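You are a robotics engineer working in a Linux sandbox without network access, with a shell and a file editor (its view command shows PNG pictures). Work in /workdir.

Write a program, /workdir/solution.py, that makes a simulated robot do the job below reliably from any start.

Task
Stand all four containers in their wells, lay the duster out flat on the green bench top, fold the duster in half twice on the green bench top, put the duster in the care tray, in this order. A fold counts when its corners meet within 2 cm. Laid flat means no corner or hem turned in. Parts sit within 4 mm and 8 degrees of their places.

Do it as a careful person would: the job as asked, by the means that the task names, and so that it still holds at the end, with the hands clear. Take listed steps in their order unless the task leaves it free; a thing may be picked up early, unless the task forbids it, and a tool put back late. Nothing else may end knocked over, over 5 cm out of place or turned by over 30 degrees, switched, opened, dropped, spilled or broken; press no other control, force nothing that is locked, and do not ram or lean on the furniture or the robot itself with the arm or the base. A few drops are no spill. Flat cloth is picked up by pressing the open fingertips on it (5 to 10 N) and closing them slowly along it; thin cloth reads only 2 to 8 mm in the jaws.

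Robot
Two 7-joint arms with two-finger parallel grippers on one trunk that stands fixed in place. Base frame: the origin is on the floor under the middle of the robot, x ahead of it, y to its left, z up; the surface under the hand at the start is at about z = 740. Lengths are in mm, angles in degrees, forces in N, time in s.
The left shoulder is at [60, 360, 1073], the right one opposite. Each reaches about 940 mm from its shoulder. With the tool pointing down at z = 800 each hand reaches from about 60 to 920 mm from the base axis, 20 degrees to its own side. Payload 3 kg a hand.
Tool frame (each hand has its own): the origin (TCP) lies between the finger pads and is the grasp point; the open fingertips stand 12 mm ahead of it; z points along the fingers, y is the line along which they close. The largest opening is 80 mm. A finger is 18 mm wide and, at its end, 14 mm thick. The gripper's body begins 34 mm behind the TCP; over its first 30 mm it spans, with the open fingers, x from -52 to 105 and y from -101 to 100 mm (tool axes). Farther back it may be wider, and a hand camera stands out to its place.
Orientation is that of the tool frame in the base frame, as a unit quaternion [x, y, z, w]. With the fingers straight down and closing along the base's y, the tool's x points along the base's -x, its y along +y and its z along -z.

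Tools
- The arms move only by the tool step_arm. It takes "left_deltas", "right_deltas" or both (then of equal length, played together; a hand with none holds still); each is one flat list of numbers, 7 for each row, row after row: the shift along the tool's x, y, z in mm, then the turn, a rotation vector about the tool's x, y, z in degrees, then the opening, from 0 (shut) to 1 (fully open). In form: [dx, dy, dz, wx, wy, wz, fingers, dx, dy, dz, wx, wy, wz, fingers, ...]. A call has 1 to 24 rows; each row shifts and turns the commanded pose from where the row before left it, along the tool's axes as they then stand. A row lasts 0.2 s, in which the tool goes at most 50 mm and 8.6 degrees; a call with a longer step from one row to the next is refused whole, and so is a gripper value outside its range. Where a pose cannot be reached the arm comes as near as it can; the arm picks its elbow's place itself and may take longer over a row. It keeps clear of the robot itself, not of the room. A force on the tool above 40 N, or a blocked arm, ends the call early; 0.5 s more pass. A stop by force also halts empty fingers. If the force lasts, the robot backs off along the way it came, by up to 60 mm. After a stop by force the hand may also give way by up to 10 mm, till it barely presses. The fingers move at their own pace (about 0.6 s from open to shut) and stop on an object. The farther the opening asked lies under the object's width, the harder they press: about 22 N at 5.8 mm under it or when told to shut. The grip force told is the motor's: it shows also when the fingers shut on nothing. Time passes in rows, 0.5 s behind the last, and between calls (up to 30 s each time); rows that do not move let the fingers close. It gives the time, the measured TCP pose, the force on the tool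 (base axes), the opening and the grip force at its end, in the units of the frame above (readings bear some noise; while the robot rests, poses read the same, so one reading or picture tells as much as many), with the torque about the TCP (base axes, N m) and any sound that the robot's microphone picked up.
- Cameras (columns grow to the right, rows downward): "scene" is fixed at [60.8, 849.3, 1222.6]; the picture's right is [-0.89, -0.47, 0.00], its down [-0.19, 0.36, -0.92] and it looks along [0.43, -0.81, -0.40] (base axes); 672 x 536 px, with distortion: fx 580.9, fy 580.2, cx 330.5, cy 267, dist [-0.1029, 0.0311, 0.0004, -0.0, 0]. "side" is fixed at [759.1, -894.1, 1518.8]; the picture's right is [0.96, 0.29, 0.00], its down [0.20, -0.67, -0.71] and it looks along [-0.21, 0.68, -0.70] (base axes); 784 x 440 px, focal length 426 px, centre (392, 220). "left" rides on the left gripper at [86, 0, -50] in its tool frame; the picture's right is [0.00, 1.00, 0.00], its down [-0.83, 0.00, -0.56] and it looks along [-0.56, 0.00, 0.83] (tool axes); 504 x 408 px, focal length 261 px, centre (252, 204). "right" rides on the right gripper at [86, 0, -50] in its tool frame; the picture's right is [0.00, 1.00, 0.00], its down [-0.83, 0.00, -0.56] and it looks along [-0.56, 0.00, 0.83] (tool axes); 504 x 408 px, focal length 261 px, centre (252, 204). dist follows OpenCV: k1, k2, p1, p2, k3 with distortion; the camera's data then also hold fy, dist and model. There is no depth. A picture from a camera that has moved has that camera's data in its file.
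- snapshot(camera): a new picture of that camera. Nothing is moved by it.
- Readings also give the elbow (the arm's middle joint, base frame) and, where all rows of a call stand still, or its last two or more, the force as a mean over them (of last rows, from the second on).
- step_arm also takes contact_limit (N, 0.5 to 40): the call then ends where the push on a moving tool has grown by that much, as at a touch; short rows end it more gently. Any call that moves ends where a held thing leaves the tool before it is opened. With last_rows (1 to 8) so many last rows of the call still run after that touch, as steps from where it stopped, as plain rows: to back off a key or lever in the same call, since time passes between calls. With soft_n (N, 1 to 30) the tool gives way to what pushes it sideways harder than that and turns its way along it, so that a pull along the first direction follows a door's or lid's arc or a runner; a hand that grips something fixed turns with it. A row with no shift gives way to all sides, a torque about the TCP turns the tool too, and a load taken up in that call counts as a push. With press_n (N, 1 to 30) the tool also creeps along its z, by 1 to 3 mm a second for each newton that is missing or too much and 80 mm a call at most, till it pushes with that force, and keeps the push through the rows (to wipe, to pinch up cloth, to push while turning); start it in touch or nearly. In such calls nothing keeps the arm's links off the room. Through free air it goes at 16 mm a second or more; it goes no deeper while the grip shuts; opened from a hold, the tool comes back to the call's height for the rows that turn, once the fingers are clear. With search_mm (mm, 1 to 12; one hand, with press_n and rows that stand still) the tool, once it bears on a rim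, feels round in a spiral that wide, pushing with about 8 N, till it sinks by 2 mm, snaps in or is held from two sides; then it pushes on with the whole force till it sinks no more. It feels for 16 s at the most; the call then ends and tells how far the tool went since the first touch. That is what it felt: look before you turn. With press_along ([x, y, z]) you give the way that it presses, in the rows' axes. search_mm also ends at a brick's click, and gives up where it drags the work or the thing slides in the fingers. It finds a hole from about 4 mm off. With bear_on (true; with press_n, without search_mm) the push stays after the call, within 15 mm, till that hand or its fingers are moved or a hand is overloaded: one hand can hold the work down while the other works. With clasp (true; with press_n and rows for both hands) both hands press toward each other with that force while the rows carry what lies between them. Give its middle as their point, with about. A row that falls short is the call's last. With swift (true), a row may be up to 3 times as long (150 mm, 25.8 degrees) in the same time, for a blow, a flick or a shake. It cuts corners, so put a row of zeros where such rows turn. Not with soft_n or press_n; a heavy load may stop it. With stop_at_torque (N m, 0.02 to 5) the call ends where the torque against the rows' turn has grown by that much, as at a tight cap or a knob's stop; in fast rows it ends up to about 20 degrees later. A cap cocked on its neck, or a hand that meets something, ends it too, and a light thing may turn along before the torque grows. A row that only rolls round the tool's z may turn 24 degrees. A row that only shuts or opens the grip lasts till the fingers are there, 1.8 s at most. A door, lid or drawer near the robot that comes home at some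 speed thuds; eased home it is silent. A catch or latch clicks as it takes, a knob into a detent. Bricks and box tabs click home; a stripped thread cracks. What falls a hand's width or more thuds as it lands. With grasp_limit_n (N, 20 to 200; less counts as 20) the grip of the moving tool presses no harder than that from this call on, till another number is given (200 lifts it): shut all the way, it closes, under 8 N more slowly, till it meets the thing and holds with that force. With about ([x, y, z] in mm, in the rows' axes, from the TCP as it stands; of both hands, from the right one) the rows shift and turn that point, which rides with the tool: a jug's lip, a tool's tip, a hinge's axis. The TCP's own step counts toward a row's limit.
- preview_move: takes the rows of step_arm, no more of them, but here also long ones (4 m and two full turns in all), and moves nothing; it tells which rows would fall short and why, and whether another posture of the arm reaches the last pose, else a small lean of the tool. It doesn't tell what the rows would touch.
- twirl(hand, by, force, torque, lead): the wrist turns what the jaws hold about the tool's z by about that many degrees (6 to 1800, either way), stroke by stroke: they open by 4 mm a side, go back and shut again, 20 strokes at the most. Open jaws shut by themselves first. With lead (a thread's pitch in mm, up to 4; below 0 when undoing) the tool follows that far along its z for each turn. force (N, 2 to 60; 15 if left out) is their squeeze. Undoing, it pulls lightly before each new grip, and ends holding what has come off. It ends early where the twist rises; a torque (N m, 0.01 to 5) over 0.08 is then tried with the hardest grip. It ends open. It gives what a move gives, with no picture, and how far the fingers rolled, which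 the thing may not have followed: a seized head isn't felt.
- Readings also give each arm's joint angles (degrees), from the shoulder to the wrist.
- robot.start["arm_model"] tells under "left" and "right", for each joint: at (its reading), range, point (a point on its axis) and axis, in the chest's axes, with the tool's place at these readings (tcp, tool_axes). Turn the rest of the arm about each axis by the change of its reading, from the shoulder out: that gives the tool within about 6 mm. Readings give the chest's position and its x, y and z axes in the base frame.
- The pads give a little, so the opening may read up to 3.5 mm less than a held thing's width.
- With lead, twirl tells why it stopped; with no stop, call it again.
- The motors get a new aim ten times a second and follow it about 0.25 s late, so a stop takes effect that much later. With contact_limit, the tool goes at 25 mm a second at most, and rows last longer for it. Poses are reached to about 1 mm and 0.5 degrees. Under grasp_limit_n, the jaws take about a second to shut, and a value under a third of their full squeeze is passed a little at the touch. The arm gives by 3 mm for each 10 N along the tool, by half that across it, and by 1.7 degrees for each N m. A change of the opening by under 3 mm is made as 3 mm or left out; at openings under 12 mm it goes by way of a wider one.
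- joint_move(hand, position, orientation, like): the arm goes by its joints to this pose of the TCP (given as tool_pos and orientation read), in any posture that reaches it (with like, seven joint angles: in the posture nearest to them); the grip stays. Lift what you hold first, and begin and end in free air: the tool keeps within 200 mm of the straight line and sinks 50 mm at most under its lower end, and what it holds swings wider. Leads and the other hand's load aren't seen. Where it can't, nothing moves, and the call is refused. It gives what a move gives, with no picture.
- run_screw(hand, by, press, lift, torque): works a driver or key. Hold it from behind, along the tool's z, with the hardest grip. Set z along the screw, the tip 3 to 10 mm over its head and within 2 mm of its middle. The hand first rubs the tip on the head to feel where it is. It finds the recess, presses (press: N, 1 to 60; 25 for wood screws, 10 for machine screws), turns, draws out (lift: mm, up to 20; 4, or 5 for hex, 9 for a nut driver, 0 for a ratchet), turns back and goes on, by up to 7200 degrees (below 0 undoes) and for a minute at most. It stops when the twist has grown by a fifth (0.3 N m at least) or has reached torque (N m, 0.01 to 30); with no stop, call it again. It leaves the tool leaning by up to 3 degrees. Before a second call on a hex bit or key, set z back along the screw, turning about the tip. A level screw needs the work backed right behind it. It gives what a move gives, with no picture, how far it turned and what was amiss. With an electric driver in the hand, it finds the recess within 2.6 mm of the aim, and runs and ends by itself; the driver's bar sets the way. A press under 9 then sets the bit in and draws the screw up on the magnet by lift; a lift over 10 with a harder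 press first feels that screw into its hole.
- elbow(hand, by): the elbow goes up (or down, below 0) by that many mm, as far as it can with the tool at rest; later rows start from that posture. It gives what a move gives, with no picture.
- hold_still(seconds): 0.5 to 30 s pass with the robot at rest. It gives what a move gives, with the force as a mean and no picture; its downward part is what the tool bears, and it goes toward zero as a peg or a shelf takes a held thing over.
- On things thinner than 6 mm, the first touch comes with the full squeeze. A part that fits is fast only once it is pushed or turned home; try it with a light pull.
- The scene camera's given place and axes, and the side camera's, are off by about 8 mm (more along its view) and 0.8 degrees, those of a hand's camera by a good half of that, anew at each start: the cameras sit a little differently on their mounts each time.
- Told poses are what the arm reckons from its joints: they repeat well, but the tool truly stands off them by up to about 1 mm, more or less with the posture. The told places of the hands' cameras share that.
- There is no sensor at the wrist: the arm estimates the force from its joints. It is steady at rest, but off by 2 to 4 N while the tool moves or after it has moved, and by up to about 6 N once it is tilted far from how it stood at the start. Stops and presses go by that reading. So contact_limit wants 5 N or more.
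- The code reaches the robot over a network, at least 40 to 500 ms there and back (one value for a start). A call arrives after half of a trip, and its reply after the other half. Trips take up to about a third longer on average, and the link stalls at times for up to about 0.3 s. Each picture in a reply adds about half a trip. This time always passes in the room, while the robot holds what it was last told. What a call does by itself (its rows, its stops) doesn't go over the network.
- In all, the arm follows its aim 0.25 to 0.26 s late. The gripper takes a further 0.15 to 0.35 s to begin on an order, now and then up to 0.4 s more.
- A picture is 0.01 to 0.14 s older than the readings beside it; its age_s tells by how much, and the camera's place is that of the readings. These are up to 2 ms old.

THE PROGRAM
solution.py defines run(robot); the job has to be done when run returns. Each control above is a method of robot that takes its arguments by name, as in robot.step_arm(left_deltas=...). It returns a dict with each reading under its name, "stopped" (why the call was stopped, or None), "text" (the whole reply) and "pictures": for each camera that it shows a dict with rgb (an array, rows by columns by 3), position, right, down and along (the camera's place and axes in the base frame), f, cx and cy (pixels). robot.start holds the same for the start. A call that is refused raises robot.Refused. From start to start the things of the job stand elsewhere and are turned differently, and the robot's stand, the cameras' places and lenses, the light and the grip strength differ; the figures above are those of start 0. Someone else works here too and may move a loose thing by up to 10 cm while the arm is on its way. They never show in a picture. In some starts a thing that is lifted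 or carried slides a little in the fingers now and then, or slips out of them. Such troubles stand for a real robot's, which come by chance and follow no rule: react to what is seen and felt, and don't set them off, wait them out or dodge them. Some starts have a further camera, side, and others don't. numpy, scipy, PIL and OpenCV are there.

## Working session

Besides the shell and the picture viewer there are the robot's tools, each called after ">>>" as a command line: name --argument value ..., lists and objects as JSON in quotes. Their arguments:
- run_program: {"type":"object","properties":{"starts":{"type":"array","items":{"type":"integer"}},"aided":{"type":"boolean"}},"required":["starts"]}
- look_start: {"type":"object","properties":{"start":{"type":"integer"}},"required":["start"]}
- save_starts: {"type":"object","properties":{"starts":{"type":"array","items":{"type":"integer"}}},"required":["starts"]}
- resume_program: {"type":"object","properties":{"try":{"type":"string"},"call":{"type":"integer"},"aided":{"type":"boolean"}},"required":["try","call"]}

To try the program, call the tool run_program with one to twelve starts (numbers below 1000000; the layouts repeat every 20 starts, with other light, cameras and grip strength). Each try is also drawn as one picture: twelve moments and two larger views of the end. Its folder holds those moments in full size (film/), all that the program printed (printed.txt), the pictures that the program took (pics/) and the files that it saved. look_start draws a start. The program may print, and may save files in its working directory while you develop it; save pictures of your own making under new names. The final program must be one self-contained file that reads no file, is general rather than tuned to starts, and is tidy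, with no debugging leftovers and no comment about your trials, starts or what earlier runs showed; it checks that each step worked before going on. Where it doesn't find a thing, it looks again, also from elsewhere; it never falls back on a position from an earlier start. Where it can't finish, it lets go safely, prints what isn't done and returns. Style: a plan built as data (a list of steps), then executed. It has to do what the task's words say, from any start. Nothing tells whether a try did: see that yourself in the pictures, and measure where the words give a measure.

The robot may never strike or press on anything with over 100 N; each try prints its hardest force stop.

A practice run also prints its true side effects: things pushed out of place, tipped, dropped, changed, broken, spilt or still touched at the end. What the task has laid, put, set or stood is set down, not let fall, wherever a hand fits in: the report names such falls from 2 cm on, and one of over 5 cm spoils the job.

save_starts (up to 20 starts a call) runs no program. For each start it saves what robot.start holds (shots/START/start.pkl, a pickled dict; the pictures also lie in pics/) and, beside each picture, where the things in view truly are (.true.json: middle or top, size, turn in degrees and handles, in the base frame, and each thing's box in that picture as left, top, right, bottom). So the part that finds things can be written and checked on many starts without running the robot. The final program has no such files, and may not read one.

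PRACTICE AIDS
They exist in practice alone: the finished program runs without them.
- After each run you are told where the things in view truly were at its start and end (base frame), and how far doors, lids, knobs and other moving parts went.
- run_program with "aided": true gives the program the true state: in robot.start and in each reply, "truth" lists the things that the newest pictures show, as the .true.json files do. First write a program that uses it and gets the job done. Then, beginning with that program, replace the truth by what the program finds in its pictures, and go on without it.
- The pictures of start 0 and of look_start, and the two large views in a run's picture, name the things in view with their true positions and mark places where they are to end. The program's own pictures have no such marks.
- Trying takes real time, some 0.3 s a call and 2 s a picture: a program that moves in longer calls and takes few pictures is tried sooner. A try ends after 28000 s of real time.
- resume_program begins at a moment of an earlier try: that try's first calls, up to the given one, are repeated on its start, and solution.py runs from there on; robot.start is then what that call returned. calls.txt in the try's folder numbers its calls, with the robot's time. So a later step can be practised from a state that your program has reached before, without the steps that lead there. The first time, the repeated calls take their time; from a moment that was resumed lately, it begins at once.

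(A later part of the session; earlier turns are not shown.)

```bash
cd /workdir; cat dev/tail.py; cat dev/seq.py; cat dev/mark.py; cat dev/pick.py; cat dev/sub.py
```

```text
# ================================================================ DEV TAIL
import os, json, time, traceback, pickle, sys
from PIL import Image
np.set_printoptions(precision=1, suppress=True, linewidth=220)
_LOG = open("log.txt", "a", buffering=1); _J = [None]; _T = {}; _T0 = time.time(); _last = {}
FULL = {'wax stick': 'wax stick', 'grease tub': 'grease tub', 'polish pot': 'metal polish pot', 'oil bottle': 'light oil bottle'}
def log(*a): print(f"{_J[0].reading.get('clock', 0):5.0f} #{_last.get('n', 0)}", *a, file=_LOG)
def _wrap(owner, name, after=None, before=None):
    f = owner[name] if isinstance(owner, dict) else getattr(owner, name)
    def g(*a, **k):
        if before: before(*a, **k)
        r = f(*a, **k)
        if after:
            try: after(r, *a, **k)
            except Exception as e: log("logerr", name, repr(e))
        return r
    owner.__setitem__(name, g) if isinstance(owner, dict) else setattr(owner, name, g)
G = globals()
def _call(r, job, tool, **k):
    _last['n'] = _last.get('n', 0) + 1
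    for t in r.get('truth') or []: _T[t['name'] + ('_top' if 'top' in t else '')] = t
    if r.get('stopped') and 'as much as was asked' not in r['stopped']: log('  STOP', r['stopped'][:110], job.place('left'), job.place('right'))
    if tool == 'snapshot':
        p = dict(r['pictures'][k['camera']]); Image.fromarray(p.pop('rgb')).save(f"s{_last['n']:03d}.png")
        pickle.dump((p, k['camera'], job.mounts, job.tints, r.get('truth')), open(f"s{_last['n']:03d}.pkl", 'wb'))
    if tool in ('joint_move', 'elbow'): log('  ', tool, k['hand'], r[k['hand'] + '_joint angles'], job.place(k['hand']))
    if 'out of reach' in r.get('text', ''): log('  REACH', [l[:170] for l in r['text'].split('\n') if 'out of reach' in l], *[f"{job.place(h).round()} q {np.round(job.reading[h + '_joint angles']).astype(int)}" for h in HANDS])
    if r.get('sound'): log('  sound', r['sound'])
    if time.time() - _T0 > LIMIT: raise KeyboardInterrupt
_wrap(Arms, 'call', _call)
_wrap(Job, '__init__', lambda r, job, robot: _J.__setitem__(0, job))
def dtruth():
    d = _T.get('duster')
    if not d: return ''
    C = np.array(d['own_corners']); s = norm(C - np.roll(C, -1, 0))
    return f"T {' '.join('(%d,%d,%d)' % tuple(c) for c in C - [0, 0, 740])} sides {s.round()} max {norm(C[:, None] - C).max():.0f} open {d['lies_open']} top {d['top_z'] - 740:.0f}"
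_n = [0]
def plan_picture(view, cloth, tag):
    c = (cloth.outline.min(0) + cloth.outline.max(0)) / 2
    X, Y = np.meshgrid(c[0] + np.arange(220, -220, -1.), c[1] + np.arange(220, -220, -1.), indexing='ij')
    uv = view.project(at(np.stack([X, Y], -1), 742)).astype(np.float32)
    im = cv2.remap(view.rgb, uv[..., 0] - .5, uv[..., 1] - .5, cv2.INTER_LINEAR).clip(0, 255).astype(np.uint8)
    px = lambda q: (int(round(c[1] + 220 - q[1])), int(round(c[0] + 220 - q[0])))
    for k in cloth.corners(): cv2.circle(im, px(cloth.outline[k]), 6, (0, 0, 255), 1)
    if 'duster' in _T:
        for i, q in enumerate(_T['duster']['own_corners']): cv2.circle(im, px(q), 2, (255, 0, 0), -1)
    _n[0] += 1; cv2.putText(im, f"{_n[0]} {tag} t{_J[0].reading['clock']:.0f}", (4, 434), 0, .6, (255, 255, 255), 1)
    Image.fromarray(im).save(f"d{_n[0]:02d}.png")
def _cloth(r, cloth, view, z=742):
    tag = [f.name for f in traceback.extract_stack() if f.name not in ('g', '_cloth', '__init__', 'see_duster')][-1]
    plan_picture(view, cloth, tag); b = cloth.box(0)
    pickle.dump(cloth.outline, open(f"o{_n[0]:02d}.pkl", "wb"))
    log(f"cloth {_n[0]} {tag} whole {int(cloth.whole)} area {cloth.area / 316 ** 2:.2f} L {b.lengths} W {b.widths} ang {b.angle:.1f} stray {b.stray:.1f} blunt {b.blunt:.1f} hems {len(cloth.hems())} near {b.corners[[0, 3], 0] - _J[0].front}", dtruth())
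_wrap(Cloth, '__init__', _cloth)
def _survey(job):
    log('survey front %.1f end %.1f wall %.1f' % (job.front, job.end, job.wall), 'tray', job.tray.middle, round(job.tray.angle, 2), 'T', _T.get('care tray', {}).get('centre'), 'mounts', *[m.round(2).tolist() for m in job.mounts.values()])
def _sight(r, job, view, c):
    t = _T.get(FULL[c.name], {})
    if r: log(f"  sight {c.name} {r.foot} {'' if r.stands else 'LYING %.0f' % heading(r.axis)} {r.match:.2f} T {t.get('centre')} {t.get('tilt') or ''}")
    else: log('  sight', c.name, 'none', t.get('centre'))
_wrap(G, 'sight', _sight)
_wrap(G, 'pick_up', lambda r, job, g, c, s: log('  picked w', job.width(g.hand)), lambda job, g, c, s: log('pick', c.name, g.hand, g.pose.place, 'yaw %.0f' % yaw_of(g.hand, g.pose.attitude), 'lean %.0f' % np.degrees(np.arccos(min(1,-g.pose.attitude.apply(UP)[2]))), g.stands, 'merit %.0f' % g.merit))
_wrap(G, 'set_down', lambda r, job, h, c, p: log('  set down', p.place, 'yaw %.0f' % yaw_of(h, p.attitude)))
def _held(r, job, view, c, seat):
    t = _T.get(FULL[c.name], {})
    log('  held seat', seat, 'foot-tcp', r - job.place('right'), 'mid', r + UP * c.height / 2, 'T', t.get('centre'), t.get('tilt'), 'well', job.well(c), 'lift %.1f' % job.tray.lift, 'share %.2f' % _last['share'])
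_wrap(G, 'held_foot', _held)
_wrap(G, 'fit_tray', lambda r, *a: _last.__setitem__('share', r[1]))
_wrap(Arms, 'touch', lambda r, job, h, s, f=6: log('  touch', r, job.place(h), job.reading[h + '_contact_force']))
_wrap(G, 'stands_in_well', lambda r, job, v, c: log('  in well', c.name, r, _T.get(FULL[c.name], {}).get('centre'), _T.get(FULL[c.name], {}).get('tilt'), 'tray', _T.get('care tray', {}).get('centre')))
_wrap(G, 'pinch', lambda r, job, s: log('  pinched', [job.width(h) for h in s]), lambda job, s: log('pinch', {h: (q.round().tolist(), round(heading(r))) for h, (q, r) in s.items()}))
_wrap(G, 'lay', None, lambda job, way, span, *a: log('lay', way, 'span %.0f' % span, rel((job.place('left') + job.place('right')) / 2)))
def rel(p):
    d = _T.get('duster'); return str((np.array(d['own_corners']) - p).round().astype(int).tolist()).replace(' ', '') if d else None
_wrap(G, 'see_hanging', lambda r, job, h: log('hang', h, 'L %.0f' % (job.place(h) - lowest(r))[2], 'tip', lowest(r) - job.place(h), 'wid', [np.ptp(layer(r, lowest(r)[2] + k), axis=0)[:2].astype(int).tolist() for k in (60, 70, 80)], rel(job.place(h))))
_wrap(G, 'take_in_air', lambda r, job, h, spot: log('  air', h, r, job.width(h), rel(spot), 'q', np.round(job.reading[h + '_joint angles']).astype(int)))
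_wrap(G, 'scoop', lambda r, job, hs, t: log('  scooped', [job.width(h) for h in hs]))
_wrap(G, 'slide', None, lambda job, a, b, *r: log('slide', a[0], round(a[1], 1), '->', b[0], round(b[1], 1)))
_print = print
def print(*a, **k):
    if k: return _print(*a, **k)
    log('==', *a)
    if a[0].startswith('done'): _last['done'] = a[0][6:40]
    else:
        _last['sb'] = _last.get('sb', 0) + 1
        if _last['sb'] >= MAXSB: raise KeyboardInterrupt
def _state(job):
    with open('state.pkl', 'ab') as f: pickle.dump((_last['n'], {k: getattr(job, k) for k in ('mounts', 'tints', 'front', 'end', 'wall', 'duster_at', 'packet_angle')}, (job.tray.middle, job.tray.angle), len(job.stowed)), f)
for _i, _s in enumerate(PLAN):
    def _do(job, f=_s.do, i=_i):
        f(job)
        if i == 0: _survey(job)
        _state(job)
    object.__setattr__(_s, 'do', _do)
def resume(folder, done):
    """begin after so many finished steps of that try"""
    with open(f'/workdir/runs/{folder}/state.pkl', 'rb') as f: st = [pickle.load(f) for _ in range(done)][-1]
    def setup(r, job, robot):
        vars(job).update(st[1]); job.tray = Tray(*st[2]); job.stowed = list(CONTAINERS[:st[3]]); _last['n'] = st[0]
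    _wrap(Job, '__init__', setup)
    done_first = [True]
    for s in PLAN[:done]:
        def skip(job, f=s.do, k=[0]):
            k[0] += 1
            if k[0] > 1: f(job)
        object.__setattr__(s, 'do', skip)
_run = run
def run(robot):
    try: _run(robot)
    except KeyboardInterrupt: _print('TIME')
    except Exception: log(traceback.format_exc()); _print(traceback.format_exc()[-100:])
    _print(f"last done: {_last.get('done')}; setbacks {_last.get('sb', 0)}; end {_J[0].reading['clock']:.0f}s real {time.time() - _T0:.0f}s cpu {time.process_time():.0f}")
LIMIT = 3000; MAXSB = 8
import sys,re,glob
for d in sorted(glob.glob(f'/workdir/runs/{sys.argv[1]}_start*'),key=lambda d:int(d.split('start')[-1])):
    t=open(d+'/log.txt').read(); t=t[t.rfind('done: stand the oil'):] if 'done: stand the oil' in t else ''
    o=[]
    for l in t.split('\n'):
        if m:=re.search(r'cloth (\d+) (\w+) .*area ([\d.]+).* hems (\d+).*max (\d+)',l): o.append(f"{m[2][:2]}{m[1]}[{m[5] if m[2]=='trail' else m[3].lstrip('0')}{'h' if int(m[4]) else ''}]")
        elif m:=re.search(r'(pinched|scooped|caught) \[(.*)\]',l): o.append(m[1][0]+m[2].replace(' ',''))
        elif m:=re.search(r'hang \w+ L (\d+)',l): o.append('H'+m[1])
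        elif m:=re.search(r'air \w+ (\w+) ([-\d.]+)',l): o.append('a'+(m[2] if m[1]=='True' else 'X'))
        elif m:=re.search(r'lay (-?1)',l): o.append('L')
        elif 'setback' in l: o.append('!'+('short' if 'short' in l else 'miss' if 'between' in l else 'left' if 'left the' in l else l.split(': ')[1][-14:].replace(' ','_')))
        elif 'done:' in l and 'stand' not in l: o.append('DONE')
    print(d.split('start')[-1]+':',' '.join(o))
import sys,re,pickle,numpy as np,cv2
from PIL import Image
# mark.py ncols size run:start:n,n  -- plan views with the following pinch drawn in
n,S=int(sys.argv[1]),int(sys.argv[2]); ims=[]
for a in sys.argv[3:]:
    r,s,ks=a.split(':'); d=f'/workdir/runs/{int(r):03d}_start{s}'; t=open(d+'/log.txt').read()
    ks=range(int(ks.split('-')[0]),int(ks.split('-')[1])+1) if '-' in ks else map(int,ks.split(','))
    for k in ks:
        try: im=np.array(Image.open(f'{d}/d{k:02d}.png').convert('RGB'))
        except FileNotFoundError: continue
        o=pickle.load(open(f'{d}/o{k:02d}.pkl','rb')); c=(o.min(0)+o.max(0))/2
        seg=t[t.index(f' cloth {k} '):].split('\n',1)[1].split(' cloth ')[0]
        for x,y,h in re.findall(r"\(\[(-?[\d.]+), (-?[\d.]+)\], (-?\d+)\)",seg):
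            u=np.array([np.cos(np.radians(int(h))),np.sin(np.radians(int(h)))]); v=np.array([-u[1],u[0]])
            for g in(-1,1):
                P=[np.array([float(x),float(y)])+g*v*b+u*a for a,b in((-9,32),(9,32),(9,44),(-9,44))]
                cv2.polylines(im,[np.array([(c[1]+220-q[1],c[0]+220-q[0]) for q in P]).astype(np.int32)],True,(255,0,255),2)
        w=re.findall(r'pinched \[(.*)\]',seg); cv2.putText(im,f"{s}: {w[0] if w else ''} {'SB' if 'setback' in seg else ''}",(4,24),0,.8,(255,255,255),2)
        ims.append(cv2.resize(im,(S,S),interpolation=cv2.INTER_AREA))
while len(ims)%n: ims.append(ims[0]*0)
Image.fromarray(np.vstack([np.hstack(ims[i:i+n]) for i in range(0,len(ims),n)])).save('/workdir/dev/v.png')
import sys,glob
from PIL import Image, ImageDraw
# pick.py ncols size run:start:n,n,n ...
n,S=int(sys.argv[1]),int(sys.argv[2]); ims=[]
for a in sys.argv[3:]:
    r,s,ks=a.split(':')
    for k in ks.split(','):
        f=f'/workdir/runs/{int(r):03d}_start{s}/'+(f'd{int(k):02d}.png' if k[0].isdigit() else k+'.png')
        im=Image.open(glob.glob(f)[0]).convert('RGB'); im=im.resize((S*im.width//im.height,S),Image.LANCZOS); ImageDraw.Draw(im).text((3,3),f'{s}:{k}',fill=(255,0,0)); ims.append(im)
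rows=[ims[i:i+n] for i in range(0,len(ims),n)]
M=Image.new('RGB',(max(sum(i.width for i in r) for r in rows),S*len(rows)))
for y,r in enumerate(rows):
    x=0
    for im in r: M.paste(im,(x,y*S)); x+=im.width
M.save('/workdir/dev/v.png')
def sub(path, old, new, cnt=1):
    path = '/workdir/' + path
    s=open(path).read(); assert s.count(old)>=1, (path, old); open(path,'w').write(s.replace(old,new) if cnt==0 else s.replace(old,new,cnt))
def cut(path, a, b, new):
    path = '/workdir/' + path
    s=open(path).read(); i=s.index(a); j=s.index(b, i+1) if b else len(s); open(path,'w').write(s[:i]+new+s[j:])
A,B,C,D,E,F,G,H,I=['src/'+n+'.py' for n in 'a_head b_view c_things d_cloth e_arms f_bench g_containers h_duster i_plan'.split()]
T='dev/tail.py'
```

>>> run_program --starts '[3,6,7,9,10,11,12,14]' --aided true

```text
start 3: the program ran to its end; ended at 801 s after 353 calls; force stops 0; side effects: none; picture: runs/074_start3/film.png
truly, at the start (base frame, mm): light oil bottle middle [431.0, 213.0, 790.0], turned 125.0 degrees; metal polish pot middle [565.0, 245.0, 766.0], turned 54.0 degrees; grease tub middle [511.0, 173.0, 770.0], turned 51.0 degrees; wax stick middle [492.0, 292.0, 771.0], turned 92.0 degrees; duster middle [537.0, -42.0, 763.0], its own corners [[534.0, -47.0, 741.0], [532.0, 65.0, 741.0], [566.0, -43.0, 794.0], [541.0, -186.0, 741.0]], 20% lying open; green bench top top [610.0, -35.0, 740.0], turned 90.0 degrees; care tray top [504.0, -350.0, 748.0], turned 90.0 degrees; light switch rocker middle [884.0, 250.0, 1193.0], turned to 7.0 degrees (shut -7.0, open 7.0); care tray middle [535.0, -350.0, 754.0], turned -90.0 degrees
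truly, at the end (base frame, mm): light oil bottle middle [651.0, -265.0, 798.0], turned -176.0 degrees; metal polish pot middle [652.0, -327.0, 774.0], turned -141.0 degrees; grease tub middle [651.0, -389.0, 778.0], turned -9.0 degrees; wax stick middle [651.0, -441.0, 779.0], turned -133.0 degrees; duster middle [494.0, -353.0, 752.0], its own corners [[429.0, -433.0, 750.0], [431.0, -429.0, 749.0], [436.0, -432.0, 767.0], [438.0, -420.0, 752.0]], 26% lying open; green bench top top [610.0, -35.0, 740.0], turned 90.0 degrees; care tray top [504.0, -350.0, 748.0], turned 90.0 degrees; care tray middle [535.0, -350.0, 754.0], turned -90.0 degrees
truly, parts that move: light switch rocker turns from -7 (shut) to 7 (open) degrees: 7 at the start, 7 to 7 on the way, 7 at the end; door lever turns from 0 (shut) to 40 (open) degrees: -0 at the start, -0 to -0 on the way, -0 at the end
last done: check the wells and take the hands; setbacks 1; end 801s real 1254s cpu 25

start 6: the program ran to its end; ended at 758 s after 371 calls; force stops 2, the hardest at 107 N; side effects: ca cloth is still touched; picture: runs/074_start6/film.png
truly, at the start (base frame, mm): light oil bottle middle [471.0, 353.0, 790.0], turned -15.0 degrees; metal polish pot middle [719.0, 236.0, 766.0], turned 93.0 degrees; grease tub middle [542.0, 301.0, 770.0], turned 130.0 degrees; wax stick middle [667.0, 89.0, 771.0], turned 21.0 degrees; duster middle [531.0, -43.0, 762.0], its own corners [[536.0, -38.0, 741.0], [556.0, 53.0, 742.0], [479.0, 22.0, 797.0], [476.0, -145.0, 741.0]], 25% lying open; green bench top top [560.0, -35.0, 740.0], turned 90.0 degrees; care tray top [454.0, -350.0, 748.0], turned 90.0 degrees; light switch rocker middle [834.0, 250.0, 1193.0], turned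 to 7.0 degrees (shut -7.0, open 7.0); care tray middle [485.0, -350.0, 754.0], turned -90.0 degrees
truly, at the end (base frame, mm): light oil bottle middle [601.0, -265.0, 798.0], turned 46.0 degrees; metal polish pot middle [601.0, -327.0, 774.0], turned 123.0 degrees; grease tub middle [601.0, -389.0, 778.0], turned -5.0 degrees; wax stick middle [602.0, -440.0, 779.0], turned 81.0 degrees; duster middle [692.0, 27.0, 913.0], its own corners [[693.0, -133.0, 765.0], [679.0, -126.0, 1006.0], [682.0, 183.0, 1004.0], [677.0, 176.0, 770.0]], 9% lying open; green bench top top [560.0, -35.0, 740.0], turned 90.0 degrees; care tray top [454.0, -350.0, 748.0], turned 90.0 degrees; care tray middle [485.0, -350.0, 754.0], turned -90.0 degrees
truly, parts that move: light switch rocker turns from -7 (shut) to 7 (open) degrees: 7 at the start, 7 to 7 on the way, 7 at the end
TIME
last done: stand the oil bottle in its well; setbacks 2; end 758s real 1301s cpu 24

start 7: the program ran to its end; ended at 750 s after 400 calls; force stops 0; side effects: ca cloth is still touched; picture: runs/074_start7/film.png
truly, at the start (base frame, mm): light oil bottle middle [576.0, 304.0, 790.0], turned 157.0 degrees; metal polish pot middle [477.0, 134.0, 766.0], turned -112.0 degrees; grease tub middle [718.0, 325.0, 770.0], turned 40.0 degrees; wax stick middle [462.0, 318.0, 771.0], turned 144.0 degrees; duster middle [722.0, 7.0, 760.0], its own corners [[716.0, -11.0, 741.0], [654.0, 100.0, 761.0], [659.0, -18.0, 784.0], [776.0, -125.0, 741.0]], 25% lying open; green bench top top [660.0, -35.0, 740.0], turned 90.0 degrees; care tray top [554.0, -350.0, 748.0], turned 90.0 degrees; light switch rocker middle [933.0, 250.0, 1193.0], turned to 7.0 degrees (shut -7.0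, open 7.0); care tray middle [585.0, -350.0, 754.0], turned -90.0 degrees
truly, at the end (base frame, mm): light oil bottle middle [701.0, -264.0, 798.0], turned -144.0 degrees; metal polish pot middle [701.0, -325.0, 774.0], turned -52.0 degrees; grease tub middle [701.0, -388.0, 778.0], turned 71.0 degrees; wax stick middle [701.0, -439.0, 779.0], turned -156.0 degrees; duster middle [577.0, 1.0, 1256.0], its own corners [[608.0, 24.0, 1233.0], [530.0, 5.0, 1265.0], [572.0, -42.0, 1123.0], [548.0, 67.0, 1118.0]], 14% lying open; green bench top top [660.0, -35.0, 740.0], turned 90.0 degrees; care tray top [554.0, -350.0, 748.0], turned 90.0 degrees; care tray middle [585.0, -350.0, 754.0], turned -90.0 degrees
truly, parts that move: light switch rocker turns from -7 (shut) to 7 (open) degrees: 7 at the start, 7 to 7 on the way, 7 at the end; door lever turns from 0 (shut) to 40 (open) degrees: -0 at the start, -0 to -0 on the way, -0 at the end
TIME
last done: stand the oil bottle in its well; setbacks 4; end 750s real 1305s cpu 32

start 9: the program ran to its end; ended at 776 s after 358 calls; force stops 0; side effects: ca cloth is still touched; picture: runs/074_start9/film.png
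truly, at the start (base frame, mm): light oil bottle middle [607.0, 134.0, 790.0], turned 134.0 degrees; metal polish pot middle [459.0, 112.0, 766.0], turned -66.0 degrees; grease tub middle [557.0, 300.0, 770.0], turned 41.0 degrees; wax stick middle [574.0, 221.0, 771.0], turned 73.0 degrees; duster middle [534.0, -99.0, 764.0], its own corners [[530.0, -96.0, 741.0], [477.0, 2.0, 760.0], [475.0, -70.0, 821.0], [551.0, -222.0, 741.0]], 24% lying open; green bench top top [610.0, -85.0, 740.0], turned 90.0 degrees; care tray top [504.0, -400.0, 748.0], turned 90.0 degrees; light switch rocker middle [884.0, 200.0, 1193.0], turned to 7.0 degrees (shut -7.0, open 7.0); care tray middle [535.0, -400.0, 754.0], turned -90.0 degrees
truly, at the end (base frame, mm): light oil bottle middle [650.0, -315.0, 798.0], turned -166.0 degrees; metal polish pot middle [651.0, -377.0, 774.0], turned -6.0 degrees; grease tub middle [651.0, -438.0, 778.0], turned 87.0 degrees; wax stick middle [651.0, -490.0, 779.0], turned -152.0 degrees; duster middle [534.0, 11.0, 743.0], its own corners [[391.0, 175.0, 741.0], [379.0, -140.0, 752.0], [694.0, -136.0, 741.0], [642.0, 136.0, 740.0]], 93% lying open; green bench top top [610.0, -85.0, 740.0], turned 90.0 degrees; care tray top [504.0, -400.0, 748.0], turned 90.0 degrees; care tray middle [535.0, -400.0, 754.0], turned -90.0 degrees
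truly, parts that move: light switch rocker turns from -7 (shut) to 7 (open) degrees: 7 at the start, 7 to 7 on the way, 7 at the end; door lever turns from 0 (shut) to 40 (open) degrees: -0 at the start, -0 to -0 on the way, -0 at the end
TIME
last done: stand the oil bottle in its well; setbacks 3; end 776s real 1307s cpu 23

start 10: the program ran to its end; ended at 694 s after 366 calls; force stops 0; side effects: none; picture: runs/074_start10/film.png
truly, at the start (base frame, mm): light oil bottle middle [566.0, 318.0, 790.0], turned 95.0 degrees; metal polish pot middle [846.0, 338.0, 766.0], turned 124.0 degrees; grease tub middle [640.0, 208.0, 770.0], turned -62.0 degrees; wax stick middle [588.0, 207.0, 771.0], turned 99.0 degrees; duster middle [719.0, -20.0, 766.0], its own corners [[724.0, -31.0, 741.0], [698.0, 58.0, 741.0], [686.0, 34.0, 830.0], [701.0, -147.0, 741.0]], 22% lying open; care tray top [654.0, -350.0, 748.0], turned 90.0 degrees; care tray middle [685.0, -350.0, 754.0], turned -90.0 degrees
truly, at the end (base frame, mm): light oil bottle middle [800.0, -264.0, 798.0], turned 170.0 degrees; metal polish pot middle [802.0, -326.0, 774.0], turned 170.0 degrees; grease tub middle [801.0, -389.0, 778.0], turned -1.0 degrees; wax stick middle [801.0, -439.0, 779.0], turned 39.0 degrees; duster middle [640.0, -353.0, 752.0], its own corners [[584.0, -433.0, 749.0], [579.0, -435.0, 754.0], [573.0, -434.0, 752.0], [576.0, -435.0, 750.0]], 27% lying open; green bench top top [760.0, -35.0, 740.0], turned 90.0 degrees; care tray top [654.0, -350.0, 748.0], turned 90.0 degrees
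truly, parts that move: light switch rocker turns from -7 (shut) to 7 (open) degrees: 7 at the start, 7 to 7 on the way, 7 at the end
last done: check the wells and take the hands; setbacks 3; end 694s real 1110s cpu 27

start 11: the program ran to its end; ended at 560 s after 266 calls; force stops 5, the hardest at 69 N; side effects: ca cloth is still touched; picture: runs/074_start11/film.png
truly, at the start (base frame, mm): light oil bottle middle [458.0, 221.0, 790.0], turned 30.0 degrees; metal polish pot middle [669.0, 98.0, 766.0], turned 154.0 degrees; grease tub middle [362.0, 103.0, 770.0], turned 163.0 degrees; wax stick middle [516.0, 335.0, 771.0], turned 111.0 degrees; duster middle [474.0, -82.0, 761.0], its own corners [[478.0, -98.0, 741.0], [426.0, 14.0, 745.0], [416.0, -124.0, 751.0], [545.0, -225.0, 741.0]], 27% lying open; green bench top top [510.0, -85.0, 740.0], turned 90.0 degrees; care tray top [404.0, -400.0, 748.0], turned 90.0 degrees; light switch rocker middle [784.0, 200.0, 1193.0], turned to 7.0 degrees (shut -7.0, open 7.0); care tray middle [435.0, -400.0, 754.0], turned -90.0 degrees
truly, at the end (base frame, mm): light oil bottle middle [549.0, -314.0, 798.0], turned 89.0 degrees; metal polish pot middle [550.0, -376.0, 774.0], turned -135.0 degrees; grease tub middle [551.0, -439.0, 778.0], turned -137.0 degrees; wax stick middle [550.0, -490.0, 779.0], turned -145.0 degrees; duster middle [575.0, 25.0, 1286.0], its own corners [[633.0, -4.0, 1139.0], [552.0, 35.0, 1292.0], [541.0, 5.0, 1211.0], [520.0, 48.0, 1203.0]], 14% lying open; green bench top top [510.0, -85.0, 740.0], turned 90.0 degrees; care tray top [404.0, -400.0, 748.0], turned 90.0 degrees; light switch rocker middle [784.0, 200.0, 1193.0], turned to 7.0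 degrees (shut -7.0, open 7.0)
truly, parts that move: light switch rocker turns from -7 (shut) to 7 (open) degrees: 7 at the start, 7 to 7 on the way, 7 at the end; door lever turns from 0 (shut) to 40 (open) degrees: -0 at the start, -0 to -0 on the way, -0 at the end
TIME
last done: stand the oil bottle in its well; setbacks 6; end 560s real 955s cpu 18

start 12: the program ran to its end; ended at 679 s after 345 calls; force stops 3, the hardest at 60 N; side effects: ca cloth is still touched; picture: runs/074_start12/film.png
truly, at the start (base frame, mm): light oil bottle middle [565.0, 244.0, 790.0], turned -10.0 degrees; metal polish pot middle [367.0, 199.0, 766.0], turned 90.0 degrees; grease tub middle [504.0, 181.0, 770.0], turned -98.0 degrees; wax stick middle [670.0, 98.0, 771.0], turned 121.0 degrees; duster middle [566.0, -58.0, 760.0], its own corners [[560.0, -44.0, 741.0], [535.0, 53.0, 762.0], [498.0, -75.0, 753.0], [533.0, -200.0, 741.0]], 26% lying open; green bench top top [560.0, -85.0, 740.0], turned 90.0 degrees; care tray top [454.0, -400.0, 748.0], turned 90.0 degrees; light switch rocker middle [833.0, 200.0, 1193.0], turned to 7.0 degrees (shut -7.0, open 7.0); care tray middle [485.0, -400.0, 754.0], turned -90.0 degrees
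truly, at the end (base frame, mm): light oil bottle middle [598.0, -314.0, 798.0], turned 46.0 degrees; metal polish pot middle [599.0, -376.0, 774.0], turned 151.0 degrees; grease tub middle [600.0, -439.0, 778.0], turned -38.0 degrees; wax stick middle [600.0, -490.0, 779.0], turned -179.0 degrees; duster middle [604.0, 6.0, 1191.0], its own corners [[547.0, 13.0, 1351.0], [611.0, -24.0, 1125.0], [626.0, -1.0, 990.0], [545.0, 54.0, 1139.0]], 12% lying open; green bench top top [560.0, -85.0, 740.0], turned 90.0 degrees; care tray top [452.0, -400.0, 748.0], turned 90.0 degrees; light switch rocker middle [833.0, 200.0, 1193.0], turned to 7.0 degrees (shut -7.0, open 7.0)
truly, parts that move: light switch rocker turns from -7 (shut) to 7 (open) degrees: 7 at the start, 7 to 7 on the way, 7 at the end; door lever turns from 0 (shut) to 40 (open) degrees: -0 at the start, -0 to -0 on the way, -0 at the end
TIME
last done: stand the oil bottle in its well; setbacks 6; end 678s real 1177s cpu 27

start 14: the program ran to its end; ended at 771 s after 426 calls; force stops 0; side effects: ca cloth is still touched; picture: runs/074_start14/film.png
truly, at the start (base frame, mm): light oil bottle middle [804.0, 47.0, 790.0], turned 71.0 degrees; metal polish pot middle [594.0, 345.0, 766.0], turned 75.0 degrees; grease tub middle [692.0, 174.0, 770.0], turned 90.0 degrees; wax stick middle [595.0, 140.0, 771.0], turned -168.0 degrees; duster middle [601.0, -16.0, 761.0], its own corners [[586.0, -29.0, 741.0], [628.0, 96.0, 749.0], [541.0, -13.0, 754.0], [539.0, -132.0, 741.0]], 23% lying open; green bench top top [660.0, -35.0, 740.0], turned 90.0 degrees; care tray top [554.0, -350.0, 748.0], turned 90.0 degrees; care tray middle [585.0, -350.0, 754.0], turned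 -90.0 degrees; light switch rocker middle [934.0, 250.0, 1193.0], turned to 7.0 degrees (shut -7.0, open 7.0)
truly, at the end (base frame, mm): light oil bottle middle [700.0, -265.0, 798.0], turned 162.0 degrees; metal polish pot middle [702.0, -326.0, 774.0], turned 133.0 degrees; grease tub middle [701.0, -389.0, 778.0], turned 150.0 degrees; wax stick middle [701.0, -439.0, 779.0], turned -109.0 degrees; duster middle [562.0, 25.0, 741.0], its own corners [[404.0, 184.0, 741.0], [400.0, -124.0, 741.0], [716.0, -139.0, 741.0], [700.0, 156.0, 741.0]], 99% lying open; green bench top top [660.0, -35.0, 740.0], turned 90.0 degrees; care tray top [554.0, -350.0, 748.0], turned 90.0 degrees; care tray middle [585.0, -350.0, 754.0], turned -90.0 degrees
truly, parts that move: light switch rocker turns from -7 (shut) to 7 (open) degrees: 7 at the start, 7 to 7 on the way, 7 at the end; door lever turns from 0 (shut) to 40 (open) degrees: -0 at the start, -0 to -0 on the way, -0 at the end
TIME
last done: stand the oil bottle in its well; setbacks 5; end 771s real 1302s cpu 36
```

```bash
cd /workdir; python3 dev/seq.py 074; for s in 6 11 12; do echo "--- $s"; grep -E "STOP|setback|REACH" runs/074_start$s/log.txt | cut -c1-260; done
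```

```text
3: fl1[.21] p4.4 H308 a1.9 H346 H356 H358 H346 !could_be_taken fl2[.18] p6.6 H171 a2.8 H235 a2.0 H341 H343 a1.9 L ta3[.77h] p2.8 L fl4[.69h] p2.5,3.0 L fl5[.98h] DONE fo6[.98h] p2.8,2.8 se7[.50h] DONE se8[.50h] se9[.50h] s3.2,3.0 fo10[.26] fo11[.28] se12[.26] DONE se13[.26] se14[.26] s5.8 se15[.25] DONE DONE
6: fl1[.24] p6.9 H198 a2.6 H341 !_6_(left_hand) fl2[.21] fl3[.20] p4.3 H157 a2.6 H292 a8.6 H271 a2.0 H374 H386 H385 a2.3 L ta4[.64h] !short fl5[.64h] p3.0,3.0 L fl6[.86h] p3.3,2.6 L fl7[.80h] p2.6,3.0 L fl8[.97h] p2.6,3.0 L fl9[.96h] p3.0,3.0 L fl10[.99h] p2.6,3.0 L
7: fl1[.26] p6.4 H240 a2.6 H361 H363 H363 H355 !could_be_taken fl2[.14] fl3[.18] p9.0 !s_not_in_sight fl4[.18] p3.8 H214 a1.9 H323 a2.6 H331 a1.9 H334 a2.2 H348 H352 H353 H333 a1.9 L ta5[.49h] !rner_lies_free fl6[.54h] p4.2 H349 a1.9 H369 H377 H376 H360 !could_be_taken fl7[.23] p3.5
9: fl1[.23] p3.5 H328 aX H329 a2.7 H346 H369 H370 H369 !could_be_taken fl2[.22] p2.3 !s_not_in_sight fl3[.21] p5.1 H208 a2.0 H374 H367 a2.0 L ta4[.54h] !rner_lies_free fl5[.58h] p3.1,3.1 L fl6[.97h] p2.7,3.1 L fl7[.97h] p2.7,3.1 L fl8[.98h] p3.1,3.1 L fl9[.99h] p2.7,3.1 L fl10[.99h] p3.1,3.1 L fl11[.99h]
10: fl1[.23] p4.4 H255 a1.8 H346 H361 H360 H361 !could_be_taken fl2[.18] p2.9 H155 a2.1 H353 H350 H345 a1.8 L ta3[.46h] !rner_lies_free fl4[.57h] p2.9,3.1 L fl5[.97h] DONE fo6[.97h] p2.9,3.1 se7[.50h] DONE se8[.50h] se9[.50h] s2.9,2.6 fo10[.30] fo11[.30] se12[.26] DONE se13[.25] se14[.25] s5.7 se15[.25] DONE DONE
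11: fl1[.26] p3.3 H316 a2.3 H347 !_6_(left_hand) fl2[.24] p5.4 H230 a1.9 !_6_(left_hand) fl3[.17] p4.4 !6_(right_hand) fl4[.15] p6.7 !s_not_in_sight fl5[.22] p4.3 !6_(right_hand) fl6[.18] p4.8 !5_(right_hand)
12: fl1[.26] p3.0 H309 a1.9 H342 H376 H377 !_6_(left_hand) fl2[.20] p3.8 H175 a2.3 H374 H364 H373 H366 !could_be_taken fl3[.17] p4.9 !6_(right_hand) fl4[.13] p4.9 !s_not_in_sight fl5[.14] p12.5 H238 a1.9 H364 !_6_(left_hand) fl6[.21] p3.8 H208 a2.3 H353 !_6_(left_hand)
14: fl1[.22] p3.0 H292 a2.0 H346 H334 H348 H345 !could_be_taken fl2[.22] p3.0 H260 a2.5 H357 H362 H362 H363 !could_be_taken fl3[.21] p3.2 H229 a2.0 H358 H361 H364 H365 !could_be_taken fl4[.19] p3.2 H218 a2.8 H366 H362 H360 aX a2.0 L ta5[.57h] !rner_lies_free fl6[.62h] p2.5,2.8 L
--- 6
  324 #194   STOP stopped in row 6 (left hand): the force on the tool passed its limit at 107 N (the readings are from after the [ 729.8  172.  1090.6] [ 570.8   -0.7 1348.9]
  324 #194 == setback in 'lay the duster flat': stopped in row 6 (left hand): the force on the tool passed its limit at 107 N (the readings are from after the stop); the commanded pose is now the measured one
  488 #279   REACH ['left hand out of reach, approached as far as the arm can: row 2 (row 2: the arm would meet the other arm; short by 25.0 mm and 8.0 degrees)'] [ 478.   51. 1016.] q [ 12   9  23 115   5  74  26] [ 636. -147.  759.] q [ 37  42 -16 110  21  3
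  488 #279 == setback in 'lay the duster flat': the left hand fell short of [463.  48. 870.]
  741 #367   STOP stopped in row 6 (left hand): the force on the tool passed its limit at 40 N (the readings are from after the  [374.4 179.  754. ] [ 371.2 -110.3  754.5]
--- 11
  284 #161   STOP stopped in row 6 (left hand): the force on the tool passed its limit at 55 N (the readings are from after the  [ 686.1  170.5 1065.1] [ 569.6   -0.  1350.3]
  284 #161 == setback in 'lay the duster flat': stopped in row 6 (left hand): the force on the tool passed its limit at 55 N (the readings are from after the stop); the commanded pose is now the measured one
  357 #192   STOP stopped in row 6 (left hand): the force on the tool passed its limit at 56 N (the readings are from after the  [ 677.   171.2 1109. ] [ 569.9    0.7 1351.1]
  357 #192 == setback in 'lay the duster flat': stopped in row 6 (left hand): the force on the tool passed its limit at 56 N (the readings are from after the stop); the commanded pose is now the measured one
  411 #211   STOP stopped in row 6 (right hand): the force on the tool passed its limit at 62 N (the readings are from after the [ 571.1   -1.1 1350.4] [ 684.4 -171.1 1210.4]
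  411 #211 == setback in 'lay the duster flat': stopped in row 6 (right hand): the force on the tool passed its limit at 62 N (the readings are from after the stop); the commanded pose is now the measured one
  457 #228 == setback in 'lay the duster flat': the hanging duster is not in sight
  509 #247   STOP stopped in row 6 (right hand): the force on the tool passed its limit at 60 N (the readings are from after the [ 571.8   -2.  1350.3] [ 687.2 -170.  1238.6]
  509 #247 == setback in 'lay the duster flat': stopped in row 6 (right hand): the force on the tool passed its limit at 60 N (the readings are from after the stop); the commanded pose is now the measured one
  560 #266   STOP stopped in row 5 (right hand): the force on the tool passed its limit at 69 N (the readings are from after the [ 570.2    1.9 1350.3] [ 690.6 -169.8 1230.3]
  560 #266 == setback in 'lay the duster flat': stopped in row 5 (right hand): the force on the tool passed its limit at 69 N (the readings are from after the stop); the commanded pose is now the measured one
--- 12
  105 #68   STOP stopped in row 6 (right hand): it sank and bears again, or is held from two sides; the commanded pose is now t [ 400.6  519.6 1061.3] [ 599.6 -438.4  789.8]
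  314 #182   STOP stopped in row 6 (left hand): the force on the tool passed its limit at 60 N (the readings are from after the  [ 735.   170.7 1055.5] [ 569.3    0.6 1350.2]
  314 #182 == setback in 'lay the duster flat': stopped in row 6 (left hand): the force on the tool passed its limit at 60 N (the readings are from after the stop); the commanded pose is now the measured one
  412 #235 == setback in 'lay the duster flat': no hem of the hanging duster could be taken
  465 #253   STOP stopped in row 6 (right hand): the force on the tool passed its limit at 47 N (the readings are from after the [ 572.6   -2.3 1350. ] [ 738.  -173.3 1188.5]
  465 #253 == setback in 'lay the duster flat': stopped in row 6 (right hand): the force on the tool passed its limit at 47 N (the readings are from after the stop); the commanded pose is now the measured one
  512 #269 == setback in 'lay the duster flat': the hanging duster is not in sight
  596 #307   STOP stopped in row 6 (left hand): the force on the tool passed its limit at 40 N (the readings are from after the  [ 738.3  170.9 1072.1] [ 570.7    0.8 1349.9]
  596 #307 == setback in 'lay the duster flat': stopped in row 6 (left hand): the force on the tool passed its limit at 40 N (the readings are from after the stop); the commanded pose is now the measured one
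  678 #345   STOP stopped in row 6 (left hand): the arm was blocked; the commanded pose is now the measured one [ 734.4  169.9 1083.4] [ 571.7   -1.2 1349.9]
  678 #345 == setback in 'lay the duster flat': stopped in row 6 (left hand): the arm was blocked; the commanded pose is now the measured one
```

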